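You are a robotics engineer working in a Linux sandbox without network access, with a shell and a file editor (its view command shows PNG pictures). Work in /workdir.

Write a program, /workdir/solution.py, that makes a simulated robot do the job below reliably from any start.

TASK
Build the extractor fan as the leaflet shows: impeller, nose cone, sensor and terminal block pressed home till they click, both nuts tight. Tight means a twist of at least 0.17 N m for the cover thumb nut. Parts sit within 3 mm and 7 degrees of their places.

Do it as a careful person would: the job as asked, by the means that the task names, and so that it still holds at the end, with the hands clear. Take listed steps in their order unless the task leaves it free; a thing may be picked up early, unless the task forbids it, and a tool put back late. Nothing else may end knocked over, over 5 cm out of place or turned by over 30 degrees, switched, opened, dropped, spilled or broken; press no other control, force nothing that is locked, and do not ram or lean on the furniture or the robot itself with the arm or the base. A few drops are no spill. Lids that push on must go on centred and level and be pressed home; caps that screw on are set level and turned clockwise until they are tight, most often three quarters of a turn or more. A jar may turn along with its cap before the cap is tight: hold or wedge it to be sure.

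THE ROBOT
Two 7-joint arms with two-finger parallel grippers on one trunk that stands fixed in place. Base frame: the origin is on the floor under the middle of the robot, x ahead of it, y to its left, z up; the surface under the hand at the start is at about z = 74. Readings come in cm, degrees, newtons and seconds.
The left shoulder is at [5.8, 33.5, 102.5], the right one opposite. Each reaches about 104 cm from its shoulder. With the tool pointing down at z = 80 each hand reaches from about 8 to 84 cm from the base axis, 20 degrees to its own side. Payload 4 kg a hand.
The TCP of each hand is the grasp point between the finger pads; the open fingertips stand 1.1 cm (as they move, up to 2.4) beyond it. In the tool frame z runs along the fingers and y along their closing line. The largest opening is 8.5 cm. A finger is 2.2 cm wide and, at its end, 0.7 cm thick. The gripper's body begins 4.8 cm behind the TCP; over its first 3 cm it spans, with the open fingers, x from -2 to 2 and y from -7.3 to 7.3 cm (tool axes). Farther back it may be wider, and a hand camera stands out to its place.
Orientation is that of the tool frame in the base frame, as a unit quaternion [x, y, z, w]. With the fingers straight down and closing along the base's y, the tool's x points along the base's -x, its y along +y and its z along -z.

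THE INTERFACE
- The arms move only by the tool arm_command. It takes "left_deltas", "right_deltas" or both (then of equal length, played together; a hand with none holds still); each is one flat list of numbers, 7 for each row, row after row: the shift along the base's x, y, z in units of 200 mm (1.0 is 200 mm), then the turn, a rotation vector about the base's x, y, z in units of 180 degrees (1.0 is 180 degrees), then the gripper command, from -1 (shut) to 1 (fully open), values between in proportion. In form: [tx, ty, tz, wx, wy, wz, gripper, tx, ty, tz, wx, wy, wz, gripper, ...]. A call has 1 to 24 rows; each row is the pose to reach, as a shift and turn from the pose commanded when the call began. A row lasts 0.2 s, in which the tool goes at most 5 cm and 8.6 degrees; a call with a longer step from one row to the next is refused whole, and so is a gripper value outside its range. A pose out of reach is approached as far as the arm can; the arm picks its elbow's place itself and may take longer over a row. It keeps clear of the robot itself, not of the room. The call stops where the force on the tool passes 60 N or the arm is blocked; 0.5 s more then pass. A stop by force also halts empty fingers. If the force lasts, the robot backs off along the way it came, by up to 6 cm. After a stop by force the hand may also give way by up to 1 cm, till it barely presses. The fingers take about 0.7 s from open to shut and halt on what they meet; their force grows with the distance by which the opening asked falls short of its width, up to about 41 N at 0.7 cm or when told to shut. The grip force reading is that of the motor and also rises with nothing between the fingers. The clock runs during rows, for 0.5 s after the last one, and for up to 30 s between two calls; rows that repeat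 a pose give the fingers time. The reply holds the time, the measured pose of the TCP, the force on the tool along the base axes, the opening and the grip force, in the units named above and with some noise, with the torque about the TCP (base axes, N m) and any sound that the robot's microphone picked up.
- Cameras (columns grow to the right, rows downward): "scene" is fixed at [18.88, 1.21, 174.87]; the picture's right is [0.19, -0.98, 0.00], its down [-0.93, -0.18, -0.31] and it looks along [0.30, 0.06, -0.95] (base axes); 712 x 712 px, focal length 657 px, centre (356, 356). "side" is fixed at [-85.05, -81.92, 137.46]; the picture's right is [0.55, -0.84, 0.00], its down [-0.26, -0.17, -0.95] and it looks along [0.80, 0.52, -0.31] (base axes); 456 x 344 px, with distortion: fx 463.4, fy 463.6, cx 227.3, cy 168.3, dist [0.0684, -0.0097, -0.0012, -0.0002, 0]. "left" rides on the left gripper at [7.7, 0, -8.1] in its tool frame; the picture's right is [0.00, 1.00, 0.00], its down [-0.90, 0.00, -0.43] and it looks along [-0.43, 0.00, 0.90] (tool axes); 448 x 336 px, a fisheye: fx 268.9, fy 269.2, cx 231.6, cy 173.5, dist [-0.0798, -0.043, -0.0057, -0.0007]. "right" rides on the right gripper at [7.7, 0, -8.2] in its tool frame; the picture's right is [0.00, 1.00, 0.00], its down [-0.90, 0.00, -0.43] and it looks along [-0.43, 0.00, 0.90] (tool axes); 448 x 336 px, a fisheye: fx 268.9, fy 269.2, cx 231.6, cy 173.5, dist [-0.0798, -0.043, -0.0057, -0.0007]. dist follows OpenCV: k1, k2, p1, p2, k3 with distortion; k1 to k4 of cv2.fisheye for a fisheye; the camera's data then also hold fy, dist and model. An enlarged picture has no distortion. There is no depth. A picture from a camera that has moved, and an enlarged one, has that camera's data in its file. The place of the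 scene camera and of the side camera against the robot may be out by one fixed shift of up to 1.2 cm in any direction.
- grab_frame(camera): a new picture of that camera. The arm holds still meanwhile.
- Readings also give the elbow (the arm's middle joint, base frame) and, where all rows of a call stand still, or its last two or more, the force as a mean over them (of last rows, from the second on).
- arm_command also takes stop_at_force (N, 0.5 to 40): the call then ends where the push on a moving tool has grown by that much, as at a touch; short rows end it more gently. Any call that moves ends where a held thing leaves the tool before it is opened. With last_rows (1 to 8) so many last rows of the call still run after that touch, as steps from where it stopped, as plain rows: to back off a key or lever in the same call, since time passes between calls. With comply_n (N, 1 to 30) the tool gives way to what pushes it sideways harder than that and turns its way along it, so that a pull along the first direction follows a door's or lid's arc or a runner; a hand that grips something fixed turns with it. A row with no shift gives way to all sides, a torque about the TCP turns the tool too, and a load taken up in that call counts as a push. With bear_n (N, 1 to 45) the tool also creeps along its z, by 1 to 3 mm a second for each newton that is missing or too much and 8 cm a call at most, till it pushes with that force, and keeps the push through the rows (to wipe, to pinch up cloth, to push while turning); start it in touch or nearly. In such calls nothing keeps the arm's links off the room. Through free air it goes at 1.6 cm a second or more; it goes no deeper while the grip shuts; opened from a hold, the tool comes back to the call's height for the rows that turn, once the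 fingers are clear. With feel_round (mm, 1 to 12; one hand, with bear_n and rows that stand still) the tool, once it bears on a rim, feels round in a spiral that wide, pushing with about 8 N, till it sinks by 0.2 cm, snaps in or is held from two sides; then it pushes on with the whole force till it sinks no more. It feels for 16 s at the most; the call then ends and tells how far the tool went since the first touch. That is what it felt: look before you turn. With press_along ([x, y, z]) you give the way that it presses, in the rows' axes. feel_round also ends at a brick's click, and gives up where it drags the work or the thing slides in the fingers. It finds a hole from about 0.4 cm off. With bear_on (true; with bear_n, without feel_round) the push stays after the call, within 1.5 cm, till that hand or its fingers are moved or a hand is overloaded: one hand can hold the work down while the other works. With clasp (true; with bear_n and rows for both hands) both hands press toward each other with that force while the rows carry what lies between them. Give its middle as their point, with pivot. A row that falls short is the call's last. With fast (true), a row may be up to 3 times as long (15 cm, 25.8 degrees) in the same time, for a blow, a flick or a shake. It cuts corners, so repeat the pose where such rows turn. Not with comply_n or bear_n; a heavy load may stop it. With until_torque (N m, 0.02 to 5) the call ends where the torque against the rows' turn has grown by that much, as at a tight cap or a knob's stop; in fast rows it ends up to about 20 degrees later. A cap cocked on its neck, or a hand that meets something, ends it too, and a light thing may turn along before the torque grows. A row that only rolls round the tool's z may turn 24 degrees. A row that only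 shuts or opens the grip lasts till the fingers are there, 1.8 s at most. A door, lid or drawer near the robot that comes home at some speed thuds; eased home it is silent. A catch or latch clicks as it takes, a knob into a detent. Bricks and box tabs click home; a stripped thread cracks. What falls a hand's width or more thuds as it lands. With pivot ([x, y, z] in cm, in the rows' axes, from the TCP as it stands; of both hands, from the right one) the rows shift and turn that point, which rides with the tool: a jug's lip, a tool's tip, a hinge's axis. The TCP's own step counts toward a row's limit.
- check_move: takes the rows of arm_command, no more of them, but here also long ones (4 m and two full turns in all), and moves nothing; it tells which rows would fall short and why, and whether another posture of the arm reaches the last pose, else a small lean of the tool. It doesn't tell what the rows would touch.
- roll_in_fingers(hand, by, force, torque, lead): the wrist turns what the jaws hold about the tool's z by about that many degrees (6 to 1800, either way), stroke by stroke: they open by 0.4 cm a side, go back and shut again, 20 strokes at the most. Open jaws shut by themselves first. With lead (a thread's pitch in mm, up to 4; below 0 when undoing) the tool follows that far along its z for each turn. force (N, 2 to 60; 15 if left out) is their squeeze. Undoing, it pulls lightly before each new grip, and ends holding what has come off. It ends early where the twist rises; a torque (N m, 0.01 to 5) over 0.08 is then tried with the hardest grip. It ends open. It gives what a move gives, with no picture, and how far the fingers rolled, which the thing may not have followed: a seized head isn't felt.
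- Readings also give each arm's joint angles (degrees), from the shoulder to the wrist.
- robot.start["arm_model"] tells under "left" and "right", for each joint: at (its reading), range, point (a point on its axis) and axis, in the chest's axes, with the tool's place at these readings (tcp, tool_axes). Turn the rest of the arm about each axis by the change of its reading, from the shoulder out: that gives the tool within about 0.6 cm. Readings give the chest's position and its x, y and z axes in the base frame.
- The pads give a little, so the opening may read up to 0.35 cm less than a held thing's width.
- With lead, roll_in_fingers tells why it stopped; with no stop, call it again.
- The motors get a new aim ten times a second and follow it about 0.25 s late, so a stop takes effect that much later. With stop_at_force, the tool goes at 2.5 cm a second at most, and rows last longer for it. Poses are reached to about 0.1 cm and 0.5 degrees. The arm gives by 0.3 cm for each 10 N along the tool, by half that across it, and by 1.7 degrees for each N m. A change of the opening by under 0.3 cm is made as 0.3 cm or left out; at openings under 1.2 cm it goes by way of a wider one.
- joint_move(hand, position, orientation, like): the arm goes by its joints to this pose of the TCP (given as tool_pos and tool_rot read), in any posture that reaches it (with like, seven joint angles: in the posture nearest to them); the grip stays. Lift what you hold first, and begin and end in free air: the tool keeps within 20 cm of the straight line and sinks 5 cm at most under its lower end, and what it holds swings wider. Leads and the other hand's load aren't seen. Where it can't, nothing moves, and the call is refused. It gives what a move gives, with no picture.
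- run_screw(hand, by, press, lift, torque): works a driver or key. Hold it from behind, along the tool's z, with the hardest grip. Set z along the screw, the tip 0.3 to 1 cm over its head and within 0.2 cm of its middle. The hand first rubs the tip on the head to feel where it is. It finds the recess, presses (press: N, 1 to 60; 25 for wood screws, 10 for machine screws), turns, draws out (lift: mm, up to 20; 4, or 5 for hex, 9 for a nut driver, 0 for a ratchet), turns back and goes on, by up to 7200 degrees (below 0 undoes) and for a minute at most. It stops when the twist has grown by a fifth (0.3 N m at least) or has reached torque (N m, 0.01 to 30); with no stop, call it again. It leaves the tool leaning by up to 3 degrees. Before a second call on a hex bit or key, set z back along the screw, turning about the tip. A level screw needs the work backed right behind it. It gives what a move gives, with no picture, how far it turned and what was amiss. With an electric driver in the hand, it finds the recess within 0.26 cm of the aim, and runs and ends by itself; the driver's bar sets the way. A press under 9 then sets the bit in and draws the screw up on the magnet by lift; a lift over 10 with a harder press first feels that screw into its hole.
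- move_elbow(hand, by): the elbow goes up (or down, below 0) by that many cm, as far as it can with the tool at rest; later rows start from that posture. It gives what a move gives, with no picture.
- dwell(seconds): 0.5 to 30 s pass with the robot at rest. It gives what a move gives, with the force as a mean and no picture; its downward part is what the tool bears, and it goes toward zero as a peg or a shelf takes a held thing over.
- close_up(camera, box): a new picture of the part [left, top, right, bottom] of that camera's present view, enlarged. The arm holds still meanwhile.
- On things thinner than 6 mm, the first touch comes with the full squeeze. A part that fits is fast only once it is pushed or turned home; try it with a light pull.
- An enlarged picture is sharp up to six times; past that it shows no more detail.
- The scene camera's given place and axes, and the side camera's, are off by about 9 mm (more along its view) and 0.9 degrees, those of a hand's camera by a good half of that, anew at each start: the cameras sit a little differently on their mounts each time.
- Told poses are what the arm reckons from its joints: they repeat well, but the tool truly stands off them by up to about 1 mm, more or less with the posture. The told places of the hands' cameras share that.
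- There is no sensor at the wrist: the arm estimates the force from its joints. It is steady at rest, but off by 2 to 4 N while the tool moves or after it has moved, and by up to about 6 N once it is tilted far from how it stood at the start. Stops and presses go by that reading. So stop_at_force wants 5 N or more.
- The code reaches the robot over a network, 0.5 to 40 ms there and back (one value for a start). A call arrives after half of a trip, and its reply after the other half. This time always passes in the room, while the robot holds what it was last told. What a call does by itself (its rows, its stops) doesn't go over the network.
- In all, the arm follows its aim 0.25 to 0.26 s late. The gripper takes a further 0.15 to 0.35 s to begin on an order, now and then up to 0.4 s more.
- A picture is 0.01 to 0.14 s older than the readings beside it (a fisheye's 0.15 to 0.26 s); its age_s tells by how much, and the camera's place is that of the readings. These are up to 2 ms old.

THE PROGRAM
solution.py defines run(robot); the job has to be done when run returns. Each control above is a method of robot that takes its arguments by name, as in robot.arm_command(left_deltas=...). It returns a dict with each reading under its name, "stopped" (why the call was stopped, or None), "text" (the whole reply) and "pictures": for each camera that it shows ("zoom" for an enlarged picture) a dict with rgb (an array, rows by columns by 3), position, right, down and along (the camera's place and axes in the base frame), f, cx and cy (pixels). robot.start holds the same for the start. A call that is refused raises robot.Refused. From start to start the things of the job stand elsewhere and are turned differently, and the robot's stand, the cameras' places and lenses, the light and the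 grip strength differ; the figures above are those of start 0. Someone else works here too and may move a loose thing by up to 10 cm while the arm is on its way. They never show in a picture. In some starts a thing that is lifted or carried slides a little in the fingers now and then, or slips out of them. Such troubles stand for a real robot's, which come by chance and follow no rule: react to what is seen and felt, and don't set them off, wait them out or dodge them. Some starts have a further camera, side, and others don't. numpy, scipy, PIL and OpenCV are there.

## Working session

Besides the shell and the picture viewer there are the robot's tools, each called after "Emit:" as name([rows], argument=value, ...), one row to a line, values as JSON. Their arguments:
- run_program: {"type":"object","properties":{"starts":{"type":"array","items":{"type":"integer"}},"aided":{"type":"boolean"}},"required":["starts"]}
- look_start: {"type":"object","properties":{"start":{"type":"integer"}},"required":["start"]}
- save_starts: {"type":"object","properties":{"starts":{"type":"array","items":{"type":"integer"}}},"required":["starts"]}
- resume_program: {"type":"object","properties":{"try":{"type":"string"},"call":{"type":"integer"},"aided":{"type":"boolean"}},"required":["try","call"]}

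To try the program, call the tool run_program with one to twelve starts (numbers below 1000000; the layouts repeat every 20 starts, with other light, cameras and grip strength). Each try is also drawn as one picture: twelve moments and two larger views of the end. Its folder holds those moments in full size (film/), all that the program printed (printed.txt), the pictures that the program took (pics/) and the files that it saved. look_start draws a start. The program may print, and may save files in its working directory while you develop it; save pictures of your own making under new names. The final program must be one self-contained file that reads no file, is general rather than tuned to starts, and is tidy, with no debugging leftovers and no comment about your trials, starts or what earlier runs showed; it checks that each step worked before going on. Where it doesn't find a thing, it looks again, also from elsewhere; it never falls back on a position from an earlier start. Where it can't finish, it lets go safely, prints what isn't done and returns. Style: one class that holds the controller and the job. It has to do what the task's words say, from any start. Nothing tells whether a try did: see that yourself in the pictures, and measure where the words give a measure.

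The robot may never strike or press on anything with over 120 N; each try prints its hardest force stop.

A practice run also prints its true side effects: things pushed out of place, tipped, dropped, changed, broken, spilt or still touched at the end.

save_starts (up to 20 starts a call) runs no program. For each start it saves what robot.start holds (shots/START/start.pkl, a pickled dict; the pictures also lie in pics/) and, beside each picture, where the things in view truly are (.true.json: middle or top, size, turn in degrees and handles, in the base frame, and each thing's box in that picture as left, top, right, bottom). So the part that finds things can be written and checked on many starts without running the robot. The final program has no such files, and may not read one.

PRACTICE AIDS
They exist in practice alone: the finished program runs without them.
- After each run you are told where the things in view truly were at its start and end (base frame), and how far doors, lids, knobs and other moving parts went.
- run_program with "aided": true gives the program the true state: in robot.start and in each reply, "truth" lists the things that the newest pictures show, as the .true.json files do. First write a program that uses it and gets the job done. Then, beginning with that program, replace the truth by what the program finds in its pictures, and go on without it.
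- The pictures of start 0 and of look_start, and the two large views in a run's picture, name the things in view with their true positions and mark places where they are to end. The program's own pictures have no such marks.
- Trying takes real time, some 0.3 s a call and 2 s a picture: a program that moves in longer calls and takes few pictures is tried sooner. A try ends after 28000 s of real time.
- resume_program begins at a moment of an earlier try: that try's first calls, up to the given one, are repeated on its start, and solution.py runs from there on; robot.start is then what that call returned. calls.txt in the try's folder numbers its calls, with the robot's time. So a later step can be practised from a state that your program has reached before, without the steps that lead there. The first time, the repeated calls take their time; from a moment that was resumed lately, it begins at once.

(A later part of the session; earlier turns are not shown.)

```bash
cd /workdir && wc -l dev/*.py && cat mk.sh lg.sh && sed -n 1,420p dev/core.py
```

```text
    95 dev/base.py
  1151 dev/core.py
   754 dev/core_v1.py
    19 dev/e1.py
    18 dev/e2.py
    31 dev/e3.py
     1 dev/full.py
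    13 dev/g1.py
    32 dev/g2.py
    21 dev/g3.py
    24 dev/g4.py
    49 dev/g5.py
    12 dev/g6.py
    49 dev/g7.py
   101 dev/harness.py
    26 dev/off.py
    11 dev/truth.py
   104 dev/vis0.py
    33 dev/x1.py
    53 dev/x2.py
    26 dev/x3.py
    32 dev/x4.py
    23 dev/x5.py
    47 dev/xlib.py
  2725 total
#!/bin/bash
# mk.sh files... : core + harness + experiment files -> solution.py
cd /workdir; (sed '/^def run(robot)/,$d' dev/core.py; cat dev/harness.py; for f in "$@"; do cat dev/$f; done) > solution.py; python3 -c "import solution"
#!/bin/bash
# lg.sh run : condensed log
grep -v -e ' dwell' -e close_up /workdir/runs/$1*/log.txt | sed 's/arm_command //; s/left_deltas/L/; s/right_deltas/R/; s/ q=\[[^]]*\]//; s/ T=\[[^]]*\]//; s/the force on the tool changed.*/F/; s/np.float64//g; s/stop_at_force/sf/' | tr -d "'"
"""Builds the extractor fan of the leaflet, guided by the two hand cameras.

Lengths are in cm and angles in degrees. Poses are 4x4 matrices in the base frame.
"""
from types import SimpleNamespace as Record

import cv2
import numpy as np
from scipy.spatial.transform import Rotation


# ---------------------------------------------------------------- poses

def frame(position=(0, 0, 0), turn=(0, 0, 0)):
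    pose = np.eye(4)
    pose[:3, :3] = cv2.Rodrigues(np.radians(np.array(turn, float)))[0]
    pose[:3, 3] = position
    return pose


def shift(x=0., y=0., z=0.):
    return frame((x, y, z))


def turn(x=0., y=0., z=0.):
    return frame(turn=(x, y, z))


def inv(pose):
    return np.linalg.inv(pose)


def carry(pose, points):
    return np.asarray(points, float) @ pose[:3, :3].T + pose[:3, 3]


def turn_between(a, b):
    """Rotation vector, in base axes, that takes the axes of a to those of b."""
    return Rotation.from_matrix(b[:3, :3] @ a[:3, :3].T).as_rotvec(degrees=True)


def azimuth(vector):
    return np.degrees(np.arctan2(vector[1], vector[0]))


def wrap(angle, period=360.):
    return (angle + period / 2) % period - period / 2


def pointing_down(position, heading=0., lean=0.):
    """Tool pose with its camera toward `heading`; a positive lean raises the camera."""
    return shift(*position) @ turn(z=heading) @ turn(x=180) @ turn(y=lean)


def level(pose, z):
    """The pose set upright at a height."""
    return shift(*pose[:2, 3], z) @ turn(z=azimuth(pose[:, 0]))


def norm(vectors):
    return np.linalg.norm(vectors, axis=-1)


# ---------------------------------------------------------------- shapes
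# An edge is a row of samples: point, tangent, and the way to its brighter side (or zero).
# A solid is an upright disc or box, hollow where it has an inner size.

def circle(radius, z, x=0., y=0., bright=0):
    count = int(np.clip(radius * 25, 14, 72))
    angles = (np.arange(count) + .5) * 2 * np.pi / count
    out = np.c_[np.cos(angles), np.sin(angles), np.zeros(count)]
    return np.hstack([(x, y, z) + radius * out, np.cross((0, 0, 1), out), bright * out])


def segment(start, end, bright=(0, 0, 0)):
    start, span = np.array(start, float), np.subtract(end, start)
    count = int(np.clip(norm(span) * 4, 3, 24))
    points = start + np.linspace(.1, .9, count)[:, None] * span
    return np.hstack([points, np.tile(np.r_[span / norm(span), bright], (count, 1))])


def rectangle(a, b, z, x=0., y=0., bright=0):
    corners = [(x + a, y - b, z), (x + a, y + b, z), (x - a, y + b, z), (x - a, y - b, z)]
    outward = np.array([(1, 0, 0), (0, 1, 0), (-1, 0, 0), (0, -1, 0)])
    return np.vstack([segment(corners[i], corners[(i + 1) % 4], bright * outward[i])
                      for i in range(4)])


def cuboid(a, b, z0, z1, x=0., y=0., bright=0):
    uprights = [segment((x + i, y + j, z0), (x + i, y + j, z1)) for i in (-a, a) for j in (-b, b)]
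    return np.vstack([rectangle(a, b, z, x, y, bright) for z in (z0, z1)] + uprights)


def disc(radius, z0, z1, x=0., y=0., inner=None):
    return Record(round=True, middle=np.array([x, y]), z0=z0, z1=z1, outer=radius, inner=inner)


def box(half, z0, z1, x=0., y=0., inner=None):
    return Record(round=False, middle=np.array([x, y]), z0=z0, z1=z1, outer=np.array(half),
                  inner=inner and np.array(inner))


def shape(edges, solids, flanks=(), period=0, hue=None, grain=.1, bulk=()):
    """`flanks` (x, y, z0, z1, radius) are round walls, whose outline depends on the viewer.

    The shape repeats every `period` degrees about z (0: round) and is sought at `grain` cm a pixel.
    `bulk` is further room that it takes up without hiding its own edges.
    """
    edges = np.vstack(edges)
    top = max(solid.z1 for solid in solids)
    return Record(edges=edges, solids=solids, flanks=flanks, period=period, hue=hue, grain=grain,
                  bulk=solids + list(bulk), height=top, radius=norm(edges[:, :3] - (0, 0, top / 2)).max())


POSTS = ((6.4, -6.4), (-6.4, 6.4))

PLATE = shape(
    [circle(4.885, 4.13, bright=-1), circle(4.59, 4.13, bright=1),
     circle(2.254, 1.29, bright=-1), circle(1.936, 1.29, bright=1),
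     circle(1.23, 1.5, -6.3, -4.5, -1), circle(.94, 1.5, -6.3, -4.5, 1),
     rectangle(7.81, 7.81, 1.39, bright=1), rectangle(8.105, 8.105, 1.39, bright=-1),
     rectangle(8.445, 8.445, .5, bright=-1), rectangle(.54, 2.84, 1.5, 6.4, 1.2, -1),
     cuboid(.94, 1.336, .5, 1.485, -6.4, .5, 1), cuboid(1.843, .94, .5, 1.48, 0, -6.35, 1)]
    + [segment(*carry(turn(z=k), [(r0, .372 * s, .535), (r1, .372 * s, .535), (0, -s, 0)]))
       for k in (0, 90, 180, 270) for s in (-1, 1) for r0, r1 in ((.5, 1.9), (2.4, 4.5))]
    + [circle(.5, 6.82, x, y) for x, y in POSTS],
    [box((8.1, 8.1), .5, 1.39, inner=(7.81, 7.81)),
     disc(4.885, .5, 4.13, inner=4.59), disc(2.254, .5, 1.29, inner=1.936),
     disc(1.23, .5, 1.5, -6.3, -4.5, inner=.94), box((.54, 2.84), .5, 1.5, 6.4, 1.2),
     box((.94, 1.336), .5, 1.485, -6.4, .5), box((1.843, .94), .5, 1.48, 0, -6.35)]
    + [disc(r, .5, z, x, y) for x, y in POSTS for r, z in ((.5, 6.82), (.3, 8.3))],
    [(x, y, z0, z1, r) for x, y in POSTS for z0, z1, r in ((1.5, 6.82, .5), (6.82, 8.2, .3))],
    period=360, grain=.2)

TRAY = shape([rectangle(11.45, 14.45, 1.2, bright=1)], [box((11.4, 14.4), 0, 1.2, inner=(11.1, 14.1))],
             period=180, grain=.3, bulk=[box((11.5, 14.5), 0, 1.4, inner=(11.1, 14.1))])

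HOLDER = shape([cuboid(.88, 2, 0, .95)], [box((.88, 2), 0, .95)])

BACKDROP = shape([cuboid(10, 20, 0, 32, x=10)], [box((10, 20), 0, 32, x=10)])

MOTOR = shape(
    [circle(1.9, z) for z in (.14, .79, 1.68, 2.24)]
    + [circle(1.75, 2.39), circle(.5, 2.56), circle(.22, 3.8)],
    [disc(1.9, 0, 2.24), disc(1.75, 0, 2.39), disc(.5, 0, 2.56), disc(.3, 0, 3.8)],
    [(0, 0, .1, 2.24, 1.9), (0, 0, 2.56, 3.7, .3)])

BLADE = np.array([(1.6, -.81, .2), (4.19, -.81, .2), (4.19, .865, 1.04), (1.6, .865, 1.04)])
IMPELLER = shape(
    [circle(1.39, 2.01), circle(.5, 2.63), circle(.5, 2.03)]
    + [segment(*carry(turn(z=k * 360 / 7), BLADE[i:i + 2])) for k in range(7) for i in range(3)],
    [disc(1.39, 0, 2.01), disc(.5, 0, 2.65)],
    [(0, 0, 1.2, 2.01, 1.39), (0, 0, 2.03, 2.63, .5)],
    period=360 / 7, hue=215, bulk=[disc(4.3, .1, 1.1)])

CONE = shape([circle(1.1, .05), circle(1.1, .67), circle(1.08, 1.05)],
             [disc(1.1, 0, .98), disc(.5, 0, 1.5)], [(0, 0, 0, .98, 1.1)])

BOARD = shape([cuboid(.19, 2.5, 0, 4.2)], [box((.19, 2.5), 0, 4.2)], period=180, hue=130,
              bulk=[box((.36, 2), 1.7, 2.8)])

CAPACITOR = shape([circle(.895, .07), circle(.895, 3.7), circle(.76, 3.8)],
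                  [disc(.895, 0, 3.7), disc(.76, 0, 3.8)], [(0, 0, 0, 3.7, .895)], hue=48)

SENSOR = shape([cuboid(.58, .98, .02, 3.38)], [box((.58, .98), .02, 3.38)], period=180, hue=0)

TERMINAL = shape([cuboid(.58, 1.48, .02, 2.98)], [box((.58, 1.48), .02, 2.98)], period=180, hue=24)

COVER = shape(
    [cuboid(8.5, 8.5, 0, 6.7), circle(1.7, 8.11), circle(1.51, 8.3)]
    + [circle(.42, 6.7, x, y, 1) for x, y in POSTS]
    + [circle(2.005 + .749 * k + .338 * i, 6.82, bright=2 * i - 1) for k in range(6) for i in (0, 1)],
    [box((8.5, 8.5), 0, 6.7), disc(1.7, 6.7, 8.11), disc(1.51, 6.7, 8.3)],
    [(0, 0, 6.9, 8.11, 1.7)], period=180, grain=.15)

NUT = shape([circle(1.2, 2.15, bright=-1), circle(.33, 2.15, bright=1), circle(1.245, .78), circle(.71, 0)],
            [disc(1.2, .78, 2.15), disc(.71, 0, .78)],
            [(0, 0, .78, 2.1, 1.245), (0, 0, 0, .78, .71)])

SHAPES = {'plate': PLATE, 'parts tray': TRAY, 'cover tray': TRAY, 'motor': MOTOR,
          'impeller': IMPELLER, 'nose cone': CONE, 'timer board': BOARD, 'capacitor': CAPACITOR,
          'sensor': SENSOR, 'terminal block': TERMINAL, 'cover': COVER,
          'first nut': NUT, 'second nut': NUT, 'holder': HOLDER,
          'behind parts tray': BACKDROP, 'behind cover tray': BACKDROP}


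def step(tray, seat, depth, grips, clicks=False, flat=False):
    """A part comes from a tray, where it may lie `flat`, and goes `depth` into its `seat` on the plate.

    Its `grips` are (heading, width, height of the fingertips).
    """
    return Record(tray=tray, seat=seat, depth=depth, grips=grips, clicks=clicks, flat=flat)


STEPS = {
    'motor': step('parts tray', shift(z=.535), .76, [(0, 3.8, 1.05)]),
    'impeller': step('parts tray', shift(z=3.1), 1.25, [(0, 2.78, 1.25)], clicks=True),
    'nose cone': step('parts tray', shift(z=5.12), .65, [(0, 2.2, .2)], clicks=True),
    'timer board': step('parts tray', shift(6.4, 1.2, .5), 1, [(0, 5, 2.6)]),
    'capacitor': step('parts tray', shift(-6.3, -4.5, .5), 1, [(0, 1.8, 2)]),
    'sensor': step('parts tray', shift(-6.4, .5, .5), 1, [(0, 2, 2.1)], clicks=True, flat=True),
    'terminal block': step('parts tray', shift(0, -6.35, .5) @ turn(z=90), 1, [(0, 3, 1.8)],
                           clicks=True, flat=True),
    'cover': step('cover tray', shift(z=.5), 1.5, [(0, 3.4, 6.95), (90, 3.4, 6.95)]),
    'first nut': step('cover tray', shift(*POSTS[0], 7.2), 1.1, [(0, 2.5, 1.1)]),
    'second nut': step('cover tray', shift(*POSTS[1], 7.2), 1.1, [(0, 2.5, 1.1)]),
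}


def middle(name, pose):
    return carry(pose, (0, 0, SHAPES[name].height / 2))


def rests(name):
    """The ways in which a part can lie on a level floor, the one in which it comes first."""
    points = SHAPES[name].edges[:, :3]
    turns = [turn(), turn(y=90), turn(x=180)] + [turn(x=90)] * (SHAPES[name].period == 180)
    poses = [shift(z=-carry(t, points)[:, 2].min() * (t[2, 2] < .9)) @ t for t in turns]
    if name == 'cover':
        return poses[:1]
    return [poses[1], poses[0], poses[3]] if STEPS[name].flat else poses


def fingertip(opening):
    """How far the fingertips stand beyond the TCP."""
    return .95 * np.sqrt(5.715 ** 2 - (opening / 2 - .49) ** 2) - 2.99


def gripper(opening):
    """The solids of a hand, in its tool frame."""
    tip, y = fingertip(opening), opening / 2
    fingers = [box(half, z0, z1, y=side * (y + offset)) for side in (-1, 1)
               for half, z0, z1, offset in (((1.1, .33), tip - 3.75, tip, .33),
                                            ((1.1, .3), tip - 4.3, tip - .65, .95),
                                            ((1.8, 1.55), -5.5, tip - 4.2, 1.55))]
    return fingers + [box((2, 6.3 + .14 * opening), -10, -4.9), box((4.6, 4.6), -32, -9.5),
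                      box((1.2, 2), -12.2, -8.4, x=-4.2), box((3, 1.4), -11.7, -8.3, x=7),
                      box((4, 4.6), -16.3, -14, x=4)]


def wire(solids):
    """Points along the edges of boxes, close together on the slim ones."""
    points = []
    for solid in solids:
        low = np.r_[solid.middle - solid.outer, solid.z0]
        high = np.r_[solid.middle + solid.outer, solid.z1]
        step = .3 if solid.outer[1] < .5 else .9
        grid = np.stack(np.meshgrid(*[np.linspace(a, b, int((b - a) / step) + 2)
                                      for a, b in zip(low, high)]), -1).reshape(-1, 3)
        points.append(grid[(np.isclose(grid, low) | np.isclose(grid, high)).sum(1) >= 2])
    return np.vstack(points)


def distance(points, solids):
    """The least distance from any of the points to any of the solids, below zero inside."""
    least = np.inf
    for solid in solids:
        offset = np.abs(points[:, :2] - solid.middle)

        def beyond(size):
            if solid.round:
                return norm(offset) - size
            return norm(np.maximum(offset - size, 0)) + np.minimum((offset - size).max(1), 0)

        across = beyond(solid.outer)
        if solid.inner is not None:
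            across = np.maximum(across, -beyond(solid.inner))
        gaps = np.c_[across, np.maximum(solid.z0 - points[:, 2], points[:, 2] - solid.z1)]
        least = min(least, (norm(np.maximum(gaps, 0)) + np.minimum(gaps.max(1), 0)).min())
    return least


def hidden(points, eye, solids, slack=.03):
    """Which of the points the solids hide from the eye."""
    rays = np.where(np.abs(eye - points) < 1e-9, 1e-9, eye - points)
    result = np.zeros(len(points), bool)
    for solid in solids:
        start, ray = points[:, :2] - solid.middle, rays[:, :2]

        def crossing(size):
            if solid.round:
                a, b = (ray * ray).sum(1), (start * ray).sum(1)
                root = np.sqrt(np.maximum(b * b - a * ((start * start).sum(1) - size ** 2), 0))
                return (-b - root) / a, (-b + root) / a
            sides = np.stack([(-size - start) / ray, (size - start) / ray])
            return sides.min(0).max(1), sides.max(0).min(1)

        levels = (np.array([[solid.z0 + slack], [solid.z1 - slack]]) - points[:, 2]) / rays[:, 2]
        enter, leave = crossing(solid.outer - slack)
        first = np.maximum(np.maximum(levels.min(0), enter), 0)
        last = np.minimum(np.minimum(levels.max(0), leave), 1)
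        hit = first < last
        if solid.inner is not None:
            enter, leave = crossing(solid.inner + slack)
            hit &= (first < enter) | (last > leave)
        result |= hit
    return result


def outline(model, eye):
    """The edge samples of a shape that an eye, given in the shape's frame, can see."""
    edges = [model.edges]
    for x, y, z0, z1, radius in model.flanks:
        toward = eye[:2] - (x, y)
        if norm(toward) > radius:
            for angle in np.radians(azimuth(toward)) + np.arccos(radius / norm(toward)) * np.array([-1, 1]):
                spot = (x + radius * np.cos(angle), y + radius * np.sin(angle))
                edges.append(segment((*spot, z0), (*spot, z1)))
    edges = np.vstack(edges)
    return edges[~hidden(edges[:, :3], eye, model.solids)]


# ---------------------------------------------------------------- the robot and the job

SIDE = {'left': 1, 'right': -1}
MOUNT = shift(7.7, 0, -8.15) @ turn(y=-25.47) @ turn(z=90)
UPPER_ARM, FOREARM, WRIST = 42., 31.4, 30.95
TRAY_FLOOR = .4
HEADROOM = 5.5          # height over the table that clears any small part
THREAD_PITCH = .1
TIGHT = .3              # N m, well over the 0.17 asked for

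# How far a pose may be off along and about x, y and z.
FREE = (2, 2, 2, 5, 5, 10)
RESTING = (1, 1, .01, .1, .1, 10)


class Mishap(Exception):
    """An attempt went wrong; another may succeed."""


class FanBuilder:
    def __init__(self, robot):
        self.robot = robot
        self.readings = dict(robot.start)
        self.lens = {hand: robot.start['pictures'][hand] for hand in SIDE}
        self.bias = {hand: np.eye(4) for hand in SIDE}
        self.mount = {hand: MOUNT for hand in SIDE}
        self.white = {hand: np.ones(3) for hand in SIDE}
        self.asked = {hand: 8.5 for hand in SIDE}
        self.held = {hand: None for hand in SIDE}
        self.where = {}
        self.seated = {}
        self.finished = []
        self.heard = []
        self.table = 74.
        self.table_for = {}
        self.busy = set(SIDE)
        self.still = False
        self.aim = {hand: self.pose(hand) for hand in SIDE}

    # ------------------------------------------------------------ moving

    def call(self, control, **arguments):
        reply = getattr(self.robot, control)(**arguments)
        self.readings.update(reply)
        self.still = control == 'dwell'
        self.heard.append(str(reply.get('heard')))
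        return reply

    def read(self, hand, name):
        return np.array(self.readings[f'{hand}_{name}'], float)

    def pose(self, hand):
        """The tool's pose from the readings, less the offset that they have against the camera's."""
        pose = shift(*self.read(hand, 'tool_pos') + self.bias[hand][:3, 3])
        told = Rotation.from_quat(self.read(hand, 'tool_rot')).as_matrix()
        pose[:3, :3] = self.bias[hand][:3, :3] @ told
        return pose

    def shoulder(self, hand):
        return np.array(self.robot.start['arm_model'][hand]['point'][1]) + self.robot.start['chest position']

    def posture(self, hand, pose, elbow=None):
        """Shoulder-to-wrist distance, wrist bend and wrist twist, with the elbow up unless given."""
        wrist = pose[:3, 3] - WRIST * pose[:3, 2]
        span = wrist - self.shoulder(hand)
        length = norm(span)
        if elbow is None:
            along = min((UPPER_ARM ** 2 - FOREARM ** 2 + length ** 2) / (2 * length), UPPER_ARM)
            up = np.cross(span, np.cross((0, .25 * SIDE[hand], 1), span))
            elbow = (self.shoulder(hand) + along * span / length
                     + np.sqrt(UPPER_ARM ** 2 - along ** 2) * up / norm(up))
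        forearm = pose[:3, :3].T @ (wrist - elbow)
        return length, np.degrees(np.arccos(forearm[2] / norm(forearm))), azimuth(forearm)

    def strain(self, hand, pose):
        """Near 0 for an easy posture, 1 and more where the arm is at one of its limits."""
        length, bend, twist = self.posture(hand, pose)
        return max((length - 60) / 12.3, (31 - length) / 6, (bend - 85) / 27, (25 - bend) / 26,
                   (abs(twist) - 70) / 80, 0)

    def path(self, hand, start, goal, step=3.):
        """Poses on a straight, eased way, rolling in the direction that the wrist allows."""
        axis = np.cross(start[:3, 2], goal[:3, 2])
        lean = axis / max(norm(axis), 1e-9) * np.degrees(np.arctan2(norm(axis), start[:3, 2] @ goal[:3, 2]))
        roll = azimuth((inv(turn(*lean) @ start) @ goal)[:, 0])
        needed = self.posture(hand, start)[2] - self.posture(hand, goal)[2]
        roll = needed + wrap(roll - needed)
        span = goal[:3, 3] - start[:3, 3]
        count = int(1.3 * max(norm(span) / step, np.hypot(roll, norm(lean)) / 8.3)) + 1
        poses = []
        for t in np.arange(1, count + 1) / count:
            t -= .3 * np.sin(2 * np.pi * t) / (2 * np.pi)
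            pose = turn(*lean * t) @ start @ turn(z=roll * t)
            pose[:3, 3] = start[:3, 3] + span * t
            poses.append(pose)
        return poses

    def follow(self, hand, poses, **options):
        """Plays poses as rows and keeps track of the commanded pose; returns the last reply."""
        for first in range(0, len(poses), 24):
            start, batch = self.aim[hand], poses[first:first + 24]
            rows = [np.r_[(pose[:3, 3] - start[:3, 3]) / 20, turn_between(start, pose) / 180,
                          self.asked[hand] / 4.25 - 1] for pose in batch]
            reply = self.call('arm_command', **{hand + '_deltas': np.ravel(rows).tolist()}, **options)
            aim, reached = batch[-1].copy(), self.pose(hand)
            offset, twist = reached[:3, 3] - aim[:3, 3], turn_between(aim, reached)
            if reply['stopped'] or norm(offset) > .4:
                way = aim[:3, 3] - start[:3, 3]
```

```bash
cd /workdir && sed -n 420,800p dev/core.py
```

```text
                way = aim[:3, 3] - start[:3, 3]
                along = way * (way @ offset) / max(way @ way, 1e-9)
                aim = shift(*along) @ aim if norm(offset - along) < .2 and norm(twist) < 1 else reached
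            else:
                aim = frame(aim[:3, 3] + .2 * offset, .2 * twist) @ frame(-aim[:3, 3]) @ aim
            self.aim[hand] = aim
            load = self.held[hand]
            if load and self.asked[hand] == 0 and self.read(hand, 'opening') < load.width - .7:
                self.held[hand] = None
                self.lost_at = carry(reached, load.pose[:3, 3])
                raise Mishap(f'the {load.name} left the fingers')
            if reply['stopped']:
                break
        return reply

    def move(self, hand, goal, step=3., **options):
        return self.follow(hand, self.path(hand, self.aim[hand], goal, step), **options)

    def grip(self, hand, opening):
        self.asked[hand] = float(np.clip(opening, 0, 8.5))
        self.follow(hand, [self.aim[hand]])
        return float(self.read(hand, 'opening'))

    def clearance(self, points, ignore=()):
        """The least distance from points to the things that are known, up to 3 cm."""
        least = 3.
        for name, pose in self.where.items():
            if name not in ignore:
                model = SHAPES[name]
                local = carry(inv(pose), points)
                local = local[norm(local - (0, 0, model.height / 2)) < model.radius + 3]
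                if len(local):
                    least = min(least, distance(local, model.bulk))
        return least

    def travel(self, hand, goal, opening=None):
        """Goes to a pose by the lowest way that keeps the hand and its load clear."""
        if opening is not None:
            self.asked[hand] = float(np.clip(opening, 0, 8.5))
        points = np.vstack([wire(gripper(w)) for w in (self.read(hand, 'opening'), self.asked[hand])])
        if self.held[hand]:
            points = np.vstack([points, carry(self.held[hand].pose, SHAPES[self.held[hand].name].edges[:, :3])])
        for other in self.busy - {hand}:
            self.busy = set()
            self.park(other)
        self.busy = {hand}
        start = self.aim[hand]
        for height in np.arange(min(start[2, 3], goal[2, 3]), self.table + 36, 1.5):
            above = [shift(z=max(height - pose[2, 3], 0)) @ pose for pose in (start, goal)]
            swept = (carry(pose, points) for pose in [above[0]] + self.path(hand, *above, step=1.5))
            if all(p[:, 2].min() > self.table + HEADROOM and self.clearance(p) > 1.2 for p in swept):
                break
        poses = []
        for a, b in zip([start] + above, above + [goal]):
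            if not np.allclose(a, b):
                poses += self.path(hand, a, b)
        reply = self.follow(hand, poses or [goal])
        reached = self.pose(hand)
        if reply['stopped'] or norm(reached[:3, 3] - goal[:3, 3]) > 1 or norm(turn_between(reached, goal)) > 4:
            raise Mishap(f'the {hand} hand did not get where it was sent')

    def park(self, hand):
        self.travel(hand, pointing_down((38, 42 * SIDE[hand], self.table + 32)), 8.5)
        self.busy.discard(hand)

    def back_off(self, hand, opening, height=3.):
        """Lets go and rises."""
        self.grip(hand, opening)
        self.held[hand] = None
        self.move(hand, shift(z=height) @ self.aim[hand], 1.5)

    # ------------------------------------------------------------ seeing

    def picture(self, hand, point, size):
        """An enlarged picture, about `size` cm wide, of the place round a point."""
        if not self.still:
            self.call('dwell', seconds=.5)
        lens = self.lens[hand]
        local = carry(inv(self.pose(hand) @ self.mount[hand]), point)
        square = local[:2] + size / 2 * np.array([[-1, -1], [1, -1], [1, 1], [-1, 1]])
        matrix = np.array([[lens['f'], 0, lens['cx']], [0, lens['fy'], lens['cy']], [0, 0, 1]])
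        u, v = cv2.fisheye.distortPoints(square[None] / local[2], matrix, np.array(lens['dist']))[0].T
        rows, columns = lens['rgb'].shape[:2]
        left, top = np.clip([max(u[0], u[3]), max(v[0], v[1])], 0, [columns - 40, rows - 40])
        right, bottom = np.clip([min(u[1], u[2]), min(v[2], v[3])], [left + 40, top + 40], [columns, rows])
        shot = self.robot.close_up(camera=hand, box=[int(left), int(top), int(right), int(bottom)])
        shot = shot['pictures']['zoom']
        camera = shift(*shot['position'])
        camera[:3, :3] = Rotation.from_matrix(np.c_[shot['right'], shot['down'], shot['along']]).as_matrix()
        tool = camera @ inv(MOUNT)
        self.bias[hand] = np.eye(4)
        told = self.pose(hand)
        self.bias[hand] = frame(tool[:3, 3] - told[:3, 3], turn_between(told, tool))
        image = cv2.GaussianBlur(10 * np.sqrt(shot['rgb'].astype(np.float32) + 4), (0, 0), .8)
        return Record(hand=hand, tool=tool, rgb=shot['rgb'], image=image, f=shot['f'],
                      centre=np.array([shot['cx'], shot['cy']]) - .5, opening=self.read(hand, 'opening'),
                      noise=float(np.median(norm(np.diff(image, axis=1)))) / np.sqrt(3))

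    def camera(self, view):
        return view.tool @ self.mount[view.hand]

    def project(self, view, points):
        local = carry(inv(self.camera(view)), points)
        return local[:, :2] / np.maximum(local[:, 2:], 1e-3) * view.f + view.centre, local[:, 2]

    def sample(self, image, pixels):
        pixels = pixels.astype(np.float32)
        return cv2.remap(image, pixels[..., 0], pixels[..., 1], cv2.INTER_LINEAR,
                         borderMode=cv2.BORDER_REPLICATE)

    def in_sight(self, view, points, name):
        """Which points lie in the picture, behind neither the fingers nor another known thing."""
        eye = self.camera(view)[:3, 3]
        pixels, depth = self.project(view, points)
        seen = (depth > 1) & (pixels > 5).all(1) & (pixels < np.array(view.image.shape[1::-1]) - 6).all(1)
        screens = [(view.tool, gripper(view.opening)[:7], .05)]
        screens += [(pose, SHAPES[other].bulk, .06) for other, pose in self.where.items() if other != name]
        load = self.held[view.hand]
        if load and load.name != name:
            screens.append((view.tool @ load.pose, SHAPES[load.name].bulk, -.1))
        for pose, solids, slack in screens:
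            seen &= ~hidden(carry(inv(pose), points), carry(inv(pose), eye), solids, slack)
        return seen

    def match(self, view, name, pose, window):
        """Pairs a thing's edge samples with the picture's edges up to `window` cm beside them."""
        edges = outline(SHAPES[name], carry(inv(pose), self.camera(view)[:3, 3]))
        edges = edges[self.in_sight(view, carry(pose, edges[:, :3]), name)]
        pixels, depth = self.project(view, carry(pose, edges[:, :3]))
        along, bright = (self.project(view, carry(pose, edges[:, :3] + .01 * edges[:, i:i + 3]))[0] - pixels
                         for i in (3, 6))
        if len(edges) == 0:
            return Record(view=view, points=np.zeros((0, 3)), planes=np.zeros((0, 3)),
                          weights=np.zeros(0), offsets=np.zeros(0), sought=0, pixel=1.)
        along /= norm(along)[:, None] + 1e-9
        across = along[:, ::-1] * (-1, 1)
        pixel = np.median(depth) / view.f
        reach = max(3, int(window / pixel) + 2)
        steps = np.arange(-reach - 1, reach + 2)
        line = pixels[:, None] + steps[:, None] * across[:, None]
        profile = sum(self.sample(view.image, line + k * along[:, None]) for k in range(-2, 3)) / 5
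        slope = (profile[:, 2:] - profile[:, :-2]) / 2
        strength = norm(slope) / np.sqrt(3)
        strength[slope.sum(2) * (bright * across).sum(1)[:, None] < 0] = 0
        before, here, after = strength[:, :-2], strength[:, 1:-1], strength[:, 2:]
        steps = steps[2:-2]
        peaks = (here >= before) & (here > after) & (here > max(.6, 1.5 * view.noise))
        merit = peaks * np.sqrt(here) * np.exp(-(steps / reach) ** 2)
        found = np.nonzero(merit.max(1) > 0)[0]
        best = merit.argmax(1)[found]
        before, here, after = before[found, best], here[found, best], after[found, best]
        offsets = steps[best] + .5 * (before - after) / np.minimum(before - 2 * here + after, -1e-6)
        across = across[found]
        spots = (pixels[found] + offsets[:, None] * across - view.centre) / view.f
        planes = np.c_[across, -(across * spots).sum(1)]
        return Record(view=view, points=edges[found, :3], planes=planes / norm(planes)[:, None],
                      weights=np.minimum(here / 4, 1), offsets=offsets * pixel,
                      sought=len(edges), pixel=pixel)

    def adjust(self, matches, pose, guess, spread, window, axes, calibrate=False):
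        """Least squares of the matches for a pose near `guess`, and for the camera's mount if asked."""
        hand = matches[0].view.hand
        stiffness = 1 / np.r_[spread, (1, 1, 1, 2, 2, 2) if calibrate else [1e-6] * 6] ** 2
        for _ in range(6):
            astray = inv(MOUNT) @ self.mount[hand]
            prior = np.r_[axes.T @ (pose[:3, 3] - guess[:3, 3]), axes.T @ turn_between(guess, pose),
                          calibrate * astray[:3, 3], calibrate * turn_between(np.eye(4), astray)]
            normal, gradient = np.diag(stiffness), stiffness * prior
            for match in matches:
                camera = self.camera(match.view)
                points = carry(pose, match.points)
                local, planes = carry(inv(camera), points), match.planes @ camera[:3, :3].T
                errors = (local * match.planes).sum(1)
                slopes = np.hstack([planes @ axes, np.radians(np.cross(points - pose[:3, 3], planes) @ axes),
                                    -match.planes, np.radians(np.cross(match.planes, local))])
                scale = max(window / 4, match.pixel / 2)
                weights = match.weights / (scale ** 2 + errors ** 2) * min(1, 30 / max(len(errors), 1))
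                normal += slopes.T @ (weights[:, None] * slopes)
                gradient += slopes.T @ (weights * errors)
            change = -np.linalg.solve(normal, gradient)
            position = pose[:3, 3] + axes @ change[:3]
            pose = turn(*axes @ change[3:6]) @ pose
            pose[:3, 3] = position
            if calibrate:
                self.mount[hand] = self.mount[hand] @ frame(change[6:9], change[9:])
        return pose

    def fit(self, views, name, guess, spread=RESTING, window=.3, axes=np.eye(3), calibrate=False):
        """Refines a pose; also returns the share of the visible edges that the pictures bear out."""
        pose = guess
        for width in np.geomspace(window, .05, 5):
            matches = [self.match(view, name, pose, width) for view in views]
            pose = self.adjust(matches, pose, guess, spread, width, axes, calibrate)
        matches = [self.match(view, name, pose, .1) for view in views]
        close = sum((np.abs(m.offsets) < max(.04, m.pixel)).sum() for m in matches)
        return pose, close / max(sum(m.sought for m in matches), 20)

    def tint(self, hand, rgb, hue):
        """How well each pixel shows a hue, from 0 to 1."""
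        hsv = cv2.cvtColor((rgb / self.white[hand]).astype(np.float32), cv2.COLOR_RGB2HSV)
        width = 12 if hue < 90 else 35
        return (np.clip(2 - np.abs(wrap(hsv[..., 0] - hue)) / width * 1.5, 0, 1)
                * np.clip((hsv[..., 1] - .25) / .25, 0, 1))

    def top_view(self, view, hue, corner, count, grain):
        """Edge directions and colour of a picture, laid out on a level grid from a corner."""
        camera = self.camera(view)
        lens = np.array([[view.f, 0, view.centre[0]], [0, view.f, view.centre[1]], [0, 0, 1]])
        warp = lens @ camera[:3, :3].T @ np.c_[[grain, 0, 0], [0, grain, 0], corner - camera[:3, 3]]
        blur = max(.3, .4 * grain * view.f / (camera[2, 3] - corner[2]))

        def flatten(image):
            return cv2.warpPerspective(cv2.GaussianBlur(image, (0, 0), blur), warp, (count, count),
                                       flags=cv2.INTER_LINEAR | cv2.WARP_INVERSE_MAP)

        valid = cv2.erode(flatten(np.ones(view.image.shape[:2], np.float32)), np.ones((5, 5))) > .99
        image = flatten(view.image)
        dx, dy = (cv2.Sobel(image, cv2.CV_32F, i, 1 - i, scale=1 / 8) * valid[..., None] for i in (1, 0))
        xx, yy, xy = (cv2.GaussianBlur(p.mean(2), (0, 0), .8) for p in (dx * dx, dy * dy, dx * dy))
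        power = xx + yy + 1 + 4 * (np.median((xx + yy)[valid]) if valid.any() else 0)
        colour = 0 * xx if hue is None else self.tint(view.hand, flatten(view.rgb.astype(np.float32)), hue)
        return np.dstack([(xx - yy) / power, 2 * xy / power, colour]).astype(np.float32)

    def template(self, model, pose, eye, origin, margin):
        """What top_view shows of a shape at a pose, `margin` pixels each way from an origin."""
        edges = outline(model, carry(inv(pose), eye))
        rays = [carry(pose, points) - eye for points in (edges[:, :3], edges[:, :3] + .01 * edges[:, 3:6])]
        spots, ahead = (((eye + ray * (origin[2] - eye[2]) / ray[:, 2:]) - origin)[:, :2] for ray in rays)
        angles = 2 * np.arctan2(*(ahead - spots).T[::-1])
        cells = np.clip(np.round(spots / model.grain).astype(np.int32) + margin, 0, 2 * margin)
        result = np.zeros((2 * margin + 1, 2 * margin + 1, 3), np.float32)
        np.add.at(result, (cells[:, 1], cells[:, 0]), -np.c_[np.cos(angles), np.sin(angles), 0 * angles] / len(cells))
        if model.hue is not None:
            inside = cv2.fillConvexPoly(np.zeros(result.shape[:2], np.float32), cv2.convexHull(cells), 1)
            around = cv2.dilate(inside, np.ones((9, 9))) - cv2.dilate(inside, np.ones((3, 3)))
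            result[..., 2] = inside / inside.sum() - around / max(around.sum(), 1)
        return result

    def scan(self, view, name, rest, centre, reach, count=1, fine=False):
        """The best (score, pose) pairs for a thing that lies in a rest pose within reach of a point."""
        model = SHAPES[name]
        eye, grain = self.camera(view)[:3, 3], model.grain
        core = middle(name, rest)
        rest = shift(*-core) @ rest
        margin = int(1.4 * model.radius / grain) + 6
        tiles = int(np.ceil(reach / (45 * grain)))
        tile = 2 * int(reach / tiles / grain) + 1
        corner = np.r_[centre[:2] - (tiles * tile // 2 + margin) * grain, centre[2] + core[2]]
        features = self.top_view(view, model.hue, corner, tiles * tile + 2 * margin, grain)
        period = model.period if rest[2, 2] > .9 else 360
        yaws = np.arange(0, period or 1, np.degrees((2 if fine else 6) * grain / model.radius))
        scores = np.zeros((len(yaws), tiles * tile, tiles * tile), np.float32)
        for i in range(0, tiles * tile, tile):
            for j in range(0, tiles * tile, tile):
                patch = features[i:i + tile + 2 * margin, j:j + tile + 2 * margin]
                origin = corner + grain * np.array([j + margin + tile // 2, i + margin + tile // 2, 0])
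                if patch[margin:-margin, margin:-margin].any():
                    for k, yaw in enumerate(yaws):
                        template = self.template(model, shift(*origin) @ turn(z=yaw) @ rest, eye, origin, margin)
                        scores[k, i:i + tile, j:j + tile] = cv2.matchTemplate(patch, template, cv2.TM_CCORR)
        best, found = scores.max(0), []
        for _ in range(count):
            _, score, _, (j, i) = cv2.minMaxLoc(best)
            spot = corner + grain * np.array([j + margin, i + margin, 0])
            if fine:
                found.append((score, shift(*spot) @ turn(z=yaws[scores[:, i, j].argmax()]) @ rest))
            else:
                found += self.scan(view, name, shift(*core) @ rest, np.r_[spot[:2], centre[2]], 8 * grain, fine=True)
            cv2.circle(best, (j, i), 15, -1, -1)
        return sorted(found, key=lambda pair: -pair[0])

    def overview(self, hand, centre, heading=0.):
        """A wide picture from high above a place on the table."""
        tool = pointing_down((0, 0, 0), heading, 14)
        tool[:3, 3] = np.r_[centre[:2], self.table + 43] - carry(tool, MOUNT[:3, 3])
        self.travel(hand, tool, 8.5)
        return self.picture(hand, np.r_[centre[:2], self.table], 44)

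    def calibrate(self, hand, centre):
        """Finds the plate, then the true mount of a hand's camera from views of it all round."""
        view = self.overview(hand, centre)
        plate = self.scan(view, 'plate', np.eye(4), np.r_[centre[:2], self.table], 20, 2)[0][1]
        plate, _ = self.fit([view], 'plate', plate, FREE, .6)
        self.where['plate'] = plate
        matches = [self.match(view, 'plate', plate, .1)]
        for offset, heading, lean, sway in (((0, 0, 24), 0, 0, 0), ((-3, 0, 15), 0, 25, 0),
                                            ((0, 0, 13), 80, 0, 0), ((0, 5, 16), 0, 0, -15),
                                            ((0, 0, 13), 0, 0, 0), ((0, -5, 16), 0, 0, 15),
                                            ((0, 0, 13), -80, 0, 0)):
            self.travel(hand, pointing_down(plate[:3, 3] + offset, heading, lean) @ turn(x=sway))
            view = self.picture(hand, plate[:3, 3] + (0, 0, 2), 22)
            seen = self.scan(view, 'plate', np.eye(4), plate[:3, 3], 2.5, fine=True)[0][1]
            seen, share = self.fit([view], 'plate', seen, FREE, .6)
            if share > .35:
                matches.append(self.match(view, 'plate', seen, .1))
                plate = self.adjust(matches, plate, plate, (2, 2, 2, .2, .2, 10), .3, np.eye(3), True)
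        views = [match.view for match in matches]
        plate = shift(*plate[:3, 3]) @ turn(z=azimuth(plate[:, 0]))
        plate, share = self.fit(views, 'plate', plate, (2, 2, 2, .02, .02, 10), .2, calibrate=True)
        self.where['plate'] = plate
        self.table = self.table_for[hand] = plate[2, 3]
        pixels, _ = self.project(views[1], carry(plate, circle(4.74, 4.13)[:, :3]))
        white = np.median(self.sample(views[1].rgb, pixels[None])[0], axis=0)
        self.white[hand] = white / white.mean()
        return share

    def marks(self, view, name, pose):
        """The share of a part's top face that is not of its body's colour; None if out of sight."""
        model = SHAPES[name]
        half = model.solids[0].outer
        grid = np.meshgrid(np.linspace(-.3, .3, 7) * half[0], np.linspace(-.8, .8, 60) * half[1], model.height)
        points = carry(pose, np.stack(grid, -1).reshape(-1, 3))
        toward = self.camera(view)[:3, 3] - points.mean(0)
        seen = self.in_sight(view, points, name)
        if pose[:3, 2] @ toward / norm(toward) < .3 or seen.mean() < .6:
            return None
        rgb = self.sample(cv2.GaussianBlur(view.rgb, (0, 0), 1.2), self.project(view, points[seen])[0][None])[0]
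        rgb = rgb / self.white[view.hand]
        redness = (rgb[:, 0] - rgb[:, 2]) / (rgb.sum(1) + 30)
        return float(np.mean(redness < .55 * np.percentile(redness, 85)))

    # ------------------------------------------------------------ finding

    def floor(self, point):
        """The height of what a loose part lies on at a point."""
        supports = [('parts tray', (11.1, 14.1), TRAY_FLOOR), ('cover tray', (11.1, 14.1), TRAY_FLOOR),
                    ('plate', (8.5, 8.5), 7.2 if 'cover' in self.seated else .5)]
        for name, half, height in supports:
            if name in self.where and (np.abs(carry(inv(self.where[name]), point)[:2]) < half).all():
                return self.table + height
        return self.table

    def hand_for(self, point):
        """The hand on whose side of the plate a point lies."""
        return 'left' if point[1] > self.where['plate'][1, 3] - 5 else 'right'

    def find_tray(self, tray, side):
        """Finds the tray on one side of the plate; the room behind it is left to the leaflet."""
        for offset in ((3, 27), (3, 40), (15, 27), (-9, 27)):
            centre = self.where['plate'][:3, 3] + (offset[0], side * offset[1], 0)
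            view = self.overview(self.hand_for(centre), centre)
            score, pose = self.scan(view, tray, np.eye(4), centre, 12, 2)[0]
            if score > .6:
                self.where[tray] = pose = self.fit([view], tray, pose)[0]
                angle = max((0, 90, 180, 270), key=lambda angle: (pose @ turn(z=angle))[0, 0])
                self.where['behind ' + tray] = (pose @ turn(z=angle) @ shift(x=18 if angle % 180 else 15)
                                                @ turn(y=27))
                return view
        raise Mishap(f'the {tray} was not found')

    def spot(self, view, name, centre, reach, ways):
        """Seeks a part in a picture, in the given ways of lying and apart from the other parts."""
        self.where.pop(name, None)
        centre = np.r_[centre[:2], self.floor(centre)]
        found = [pair for rest in ways for pair in self.scan(view, name, rest, centre, reach, 3)]
        fixtures = [other for other in self.where if other not in STEPS]
        for score, pose in sorted(found, key=lambda pair: -pair[0]):
            point = middle(name, pose)
            if score > (.55 if SHAPES[name].hue is None else .7) and self.clearance([point], fixtures) > .3:
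                pose = shift(z=self.floor(point) - centre[2]) @ pose
                self.where[name] = self.fit([view], name, pose, window=.4)[0]
                return True
        return False

    def take_stock(self, view, tray):
        """Notes where the parts of a tray lie; a larger part claims its place before a smaller one."""
        names = [name for name in STEPS if STEPS[name].tray == tray and name not in self.seated]
        for name in names:
            self.where.pop(name, None)
        for name in sorted(names, key=lambda name: -SHAPES[name].radius):
            self.spot(view, name, self.where[tray][:3, 3], 20, rests(name)[:1])

    def search(self, name):
        """Looks for a part from high above, wherever and however it may lie."""
        tray = STEPS[name].tray
        home, plate = self.where[tray][:3, 3], self.where['plate'][:3, 3]
        view = self.overview(self.hand_for(home), home)
        self.take_stock(view, tray)
        if self.spot(view, name, home, 20, rests(name)):
            return
        outward = (0, 20 * np.sign(home[1] - plate[1]), 0)
```

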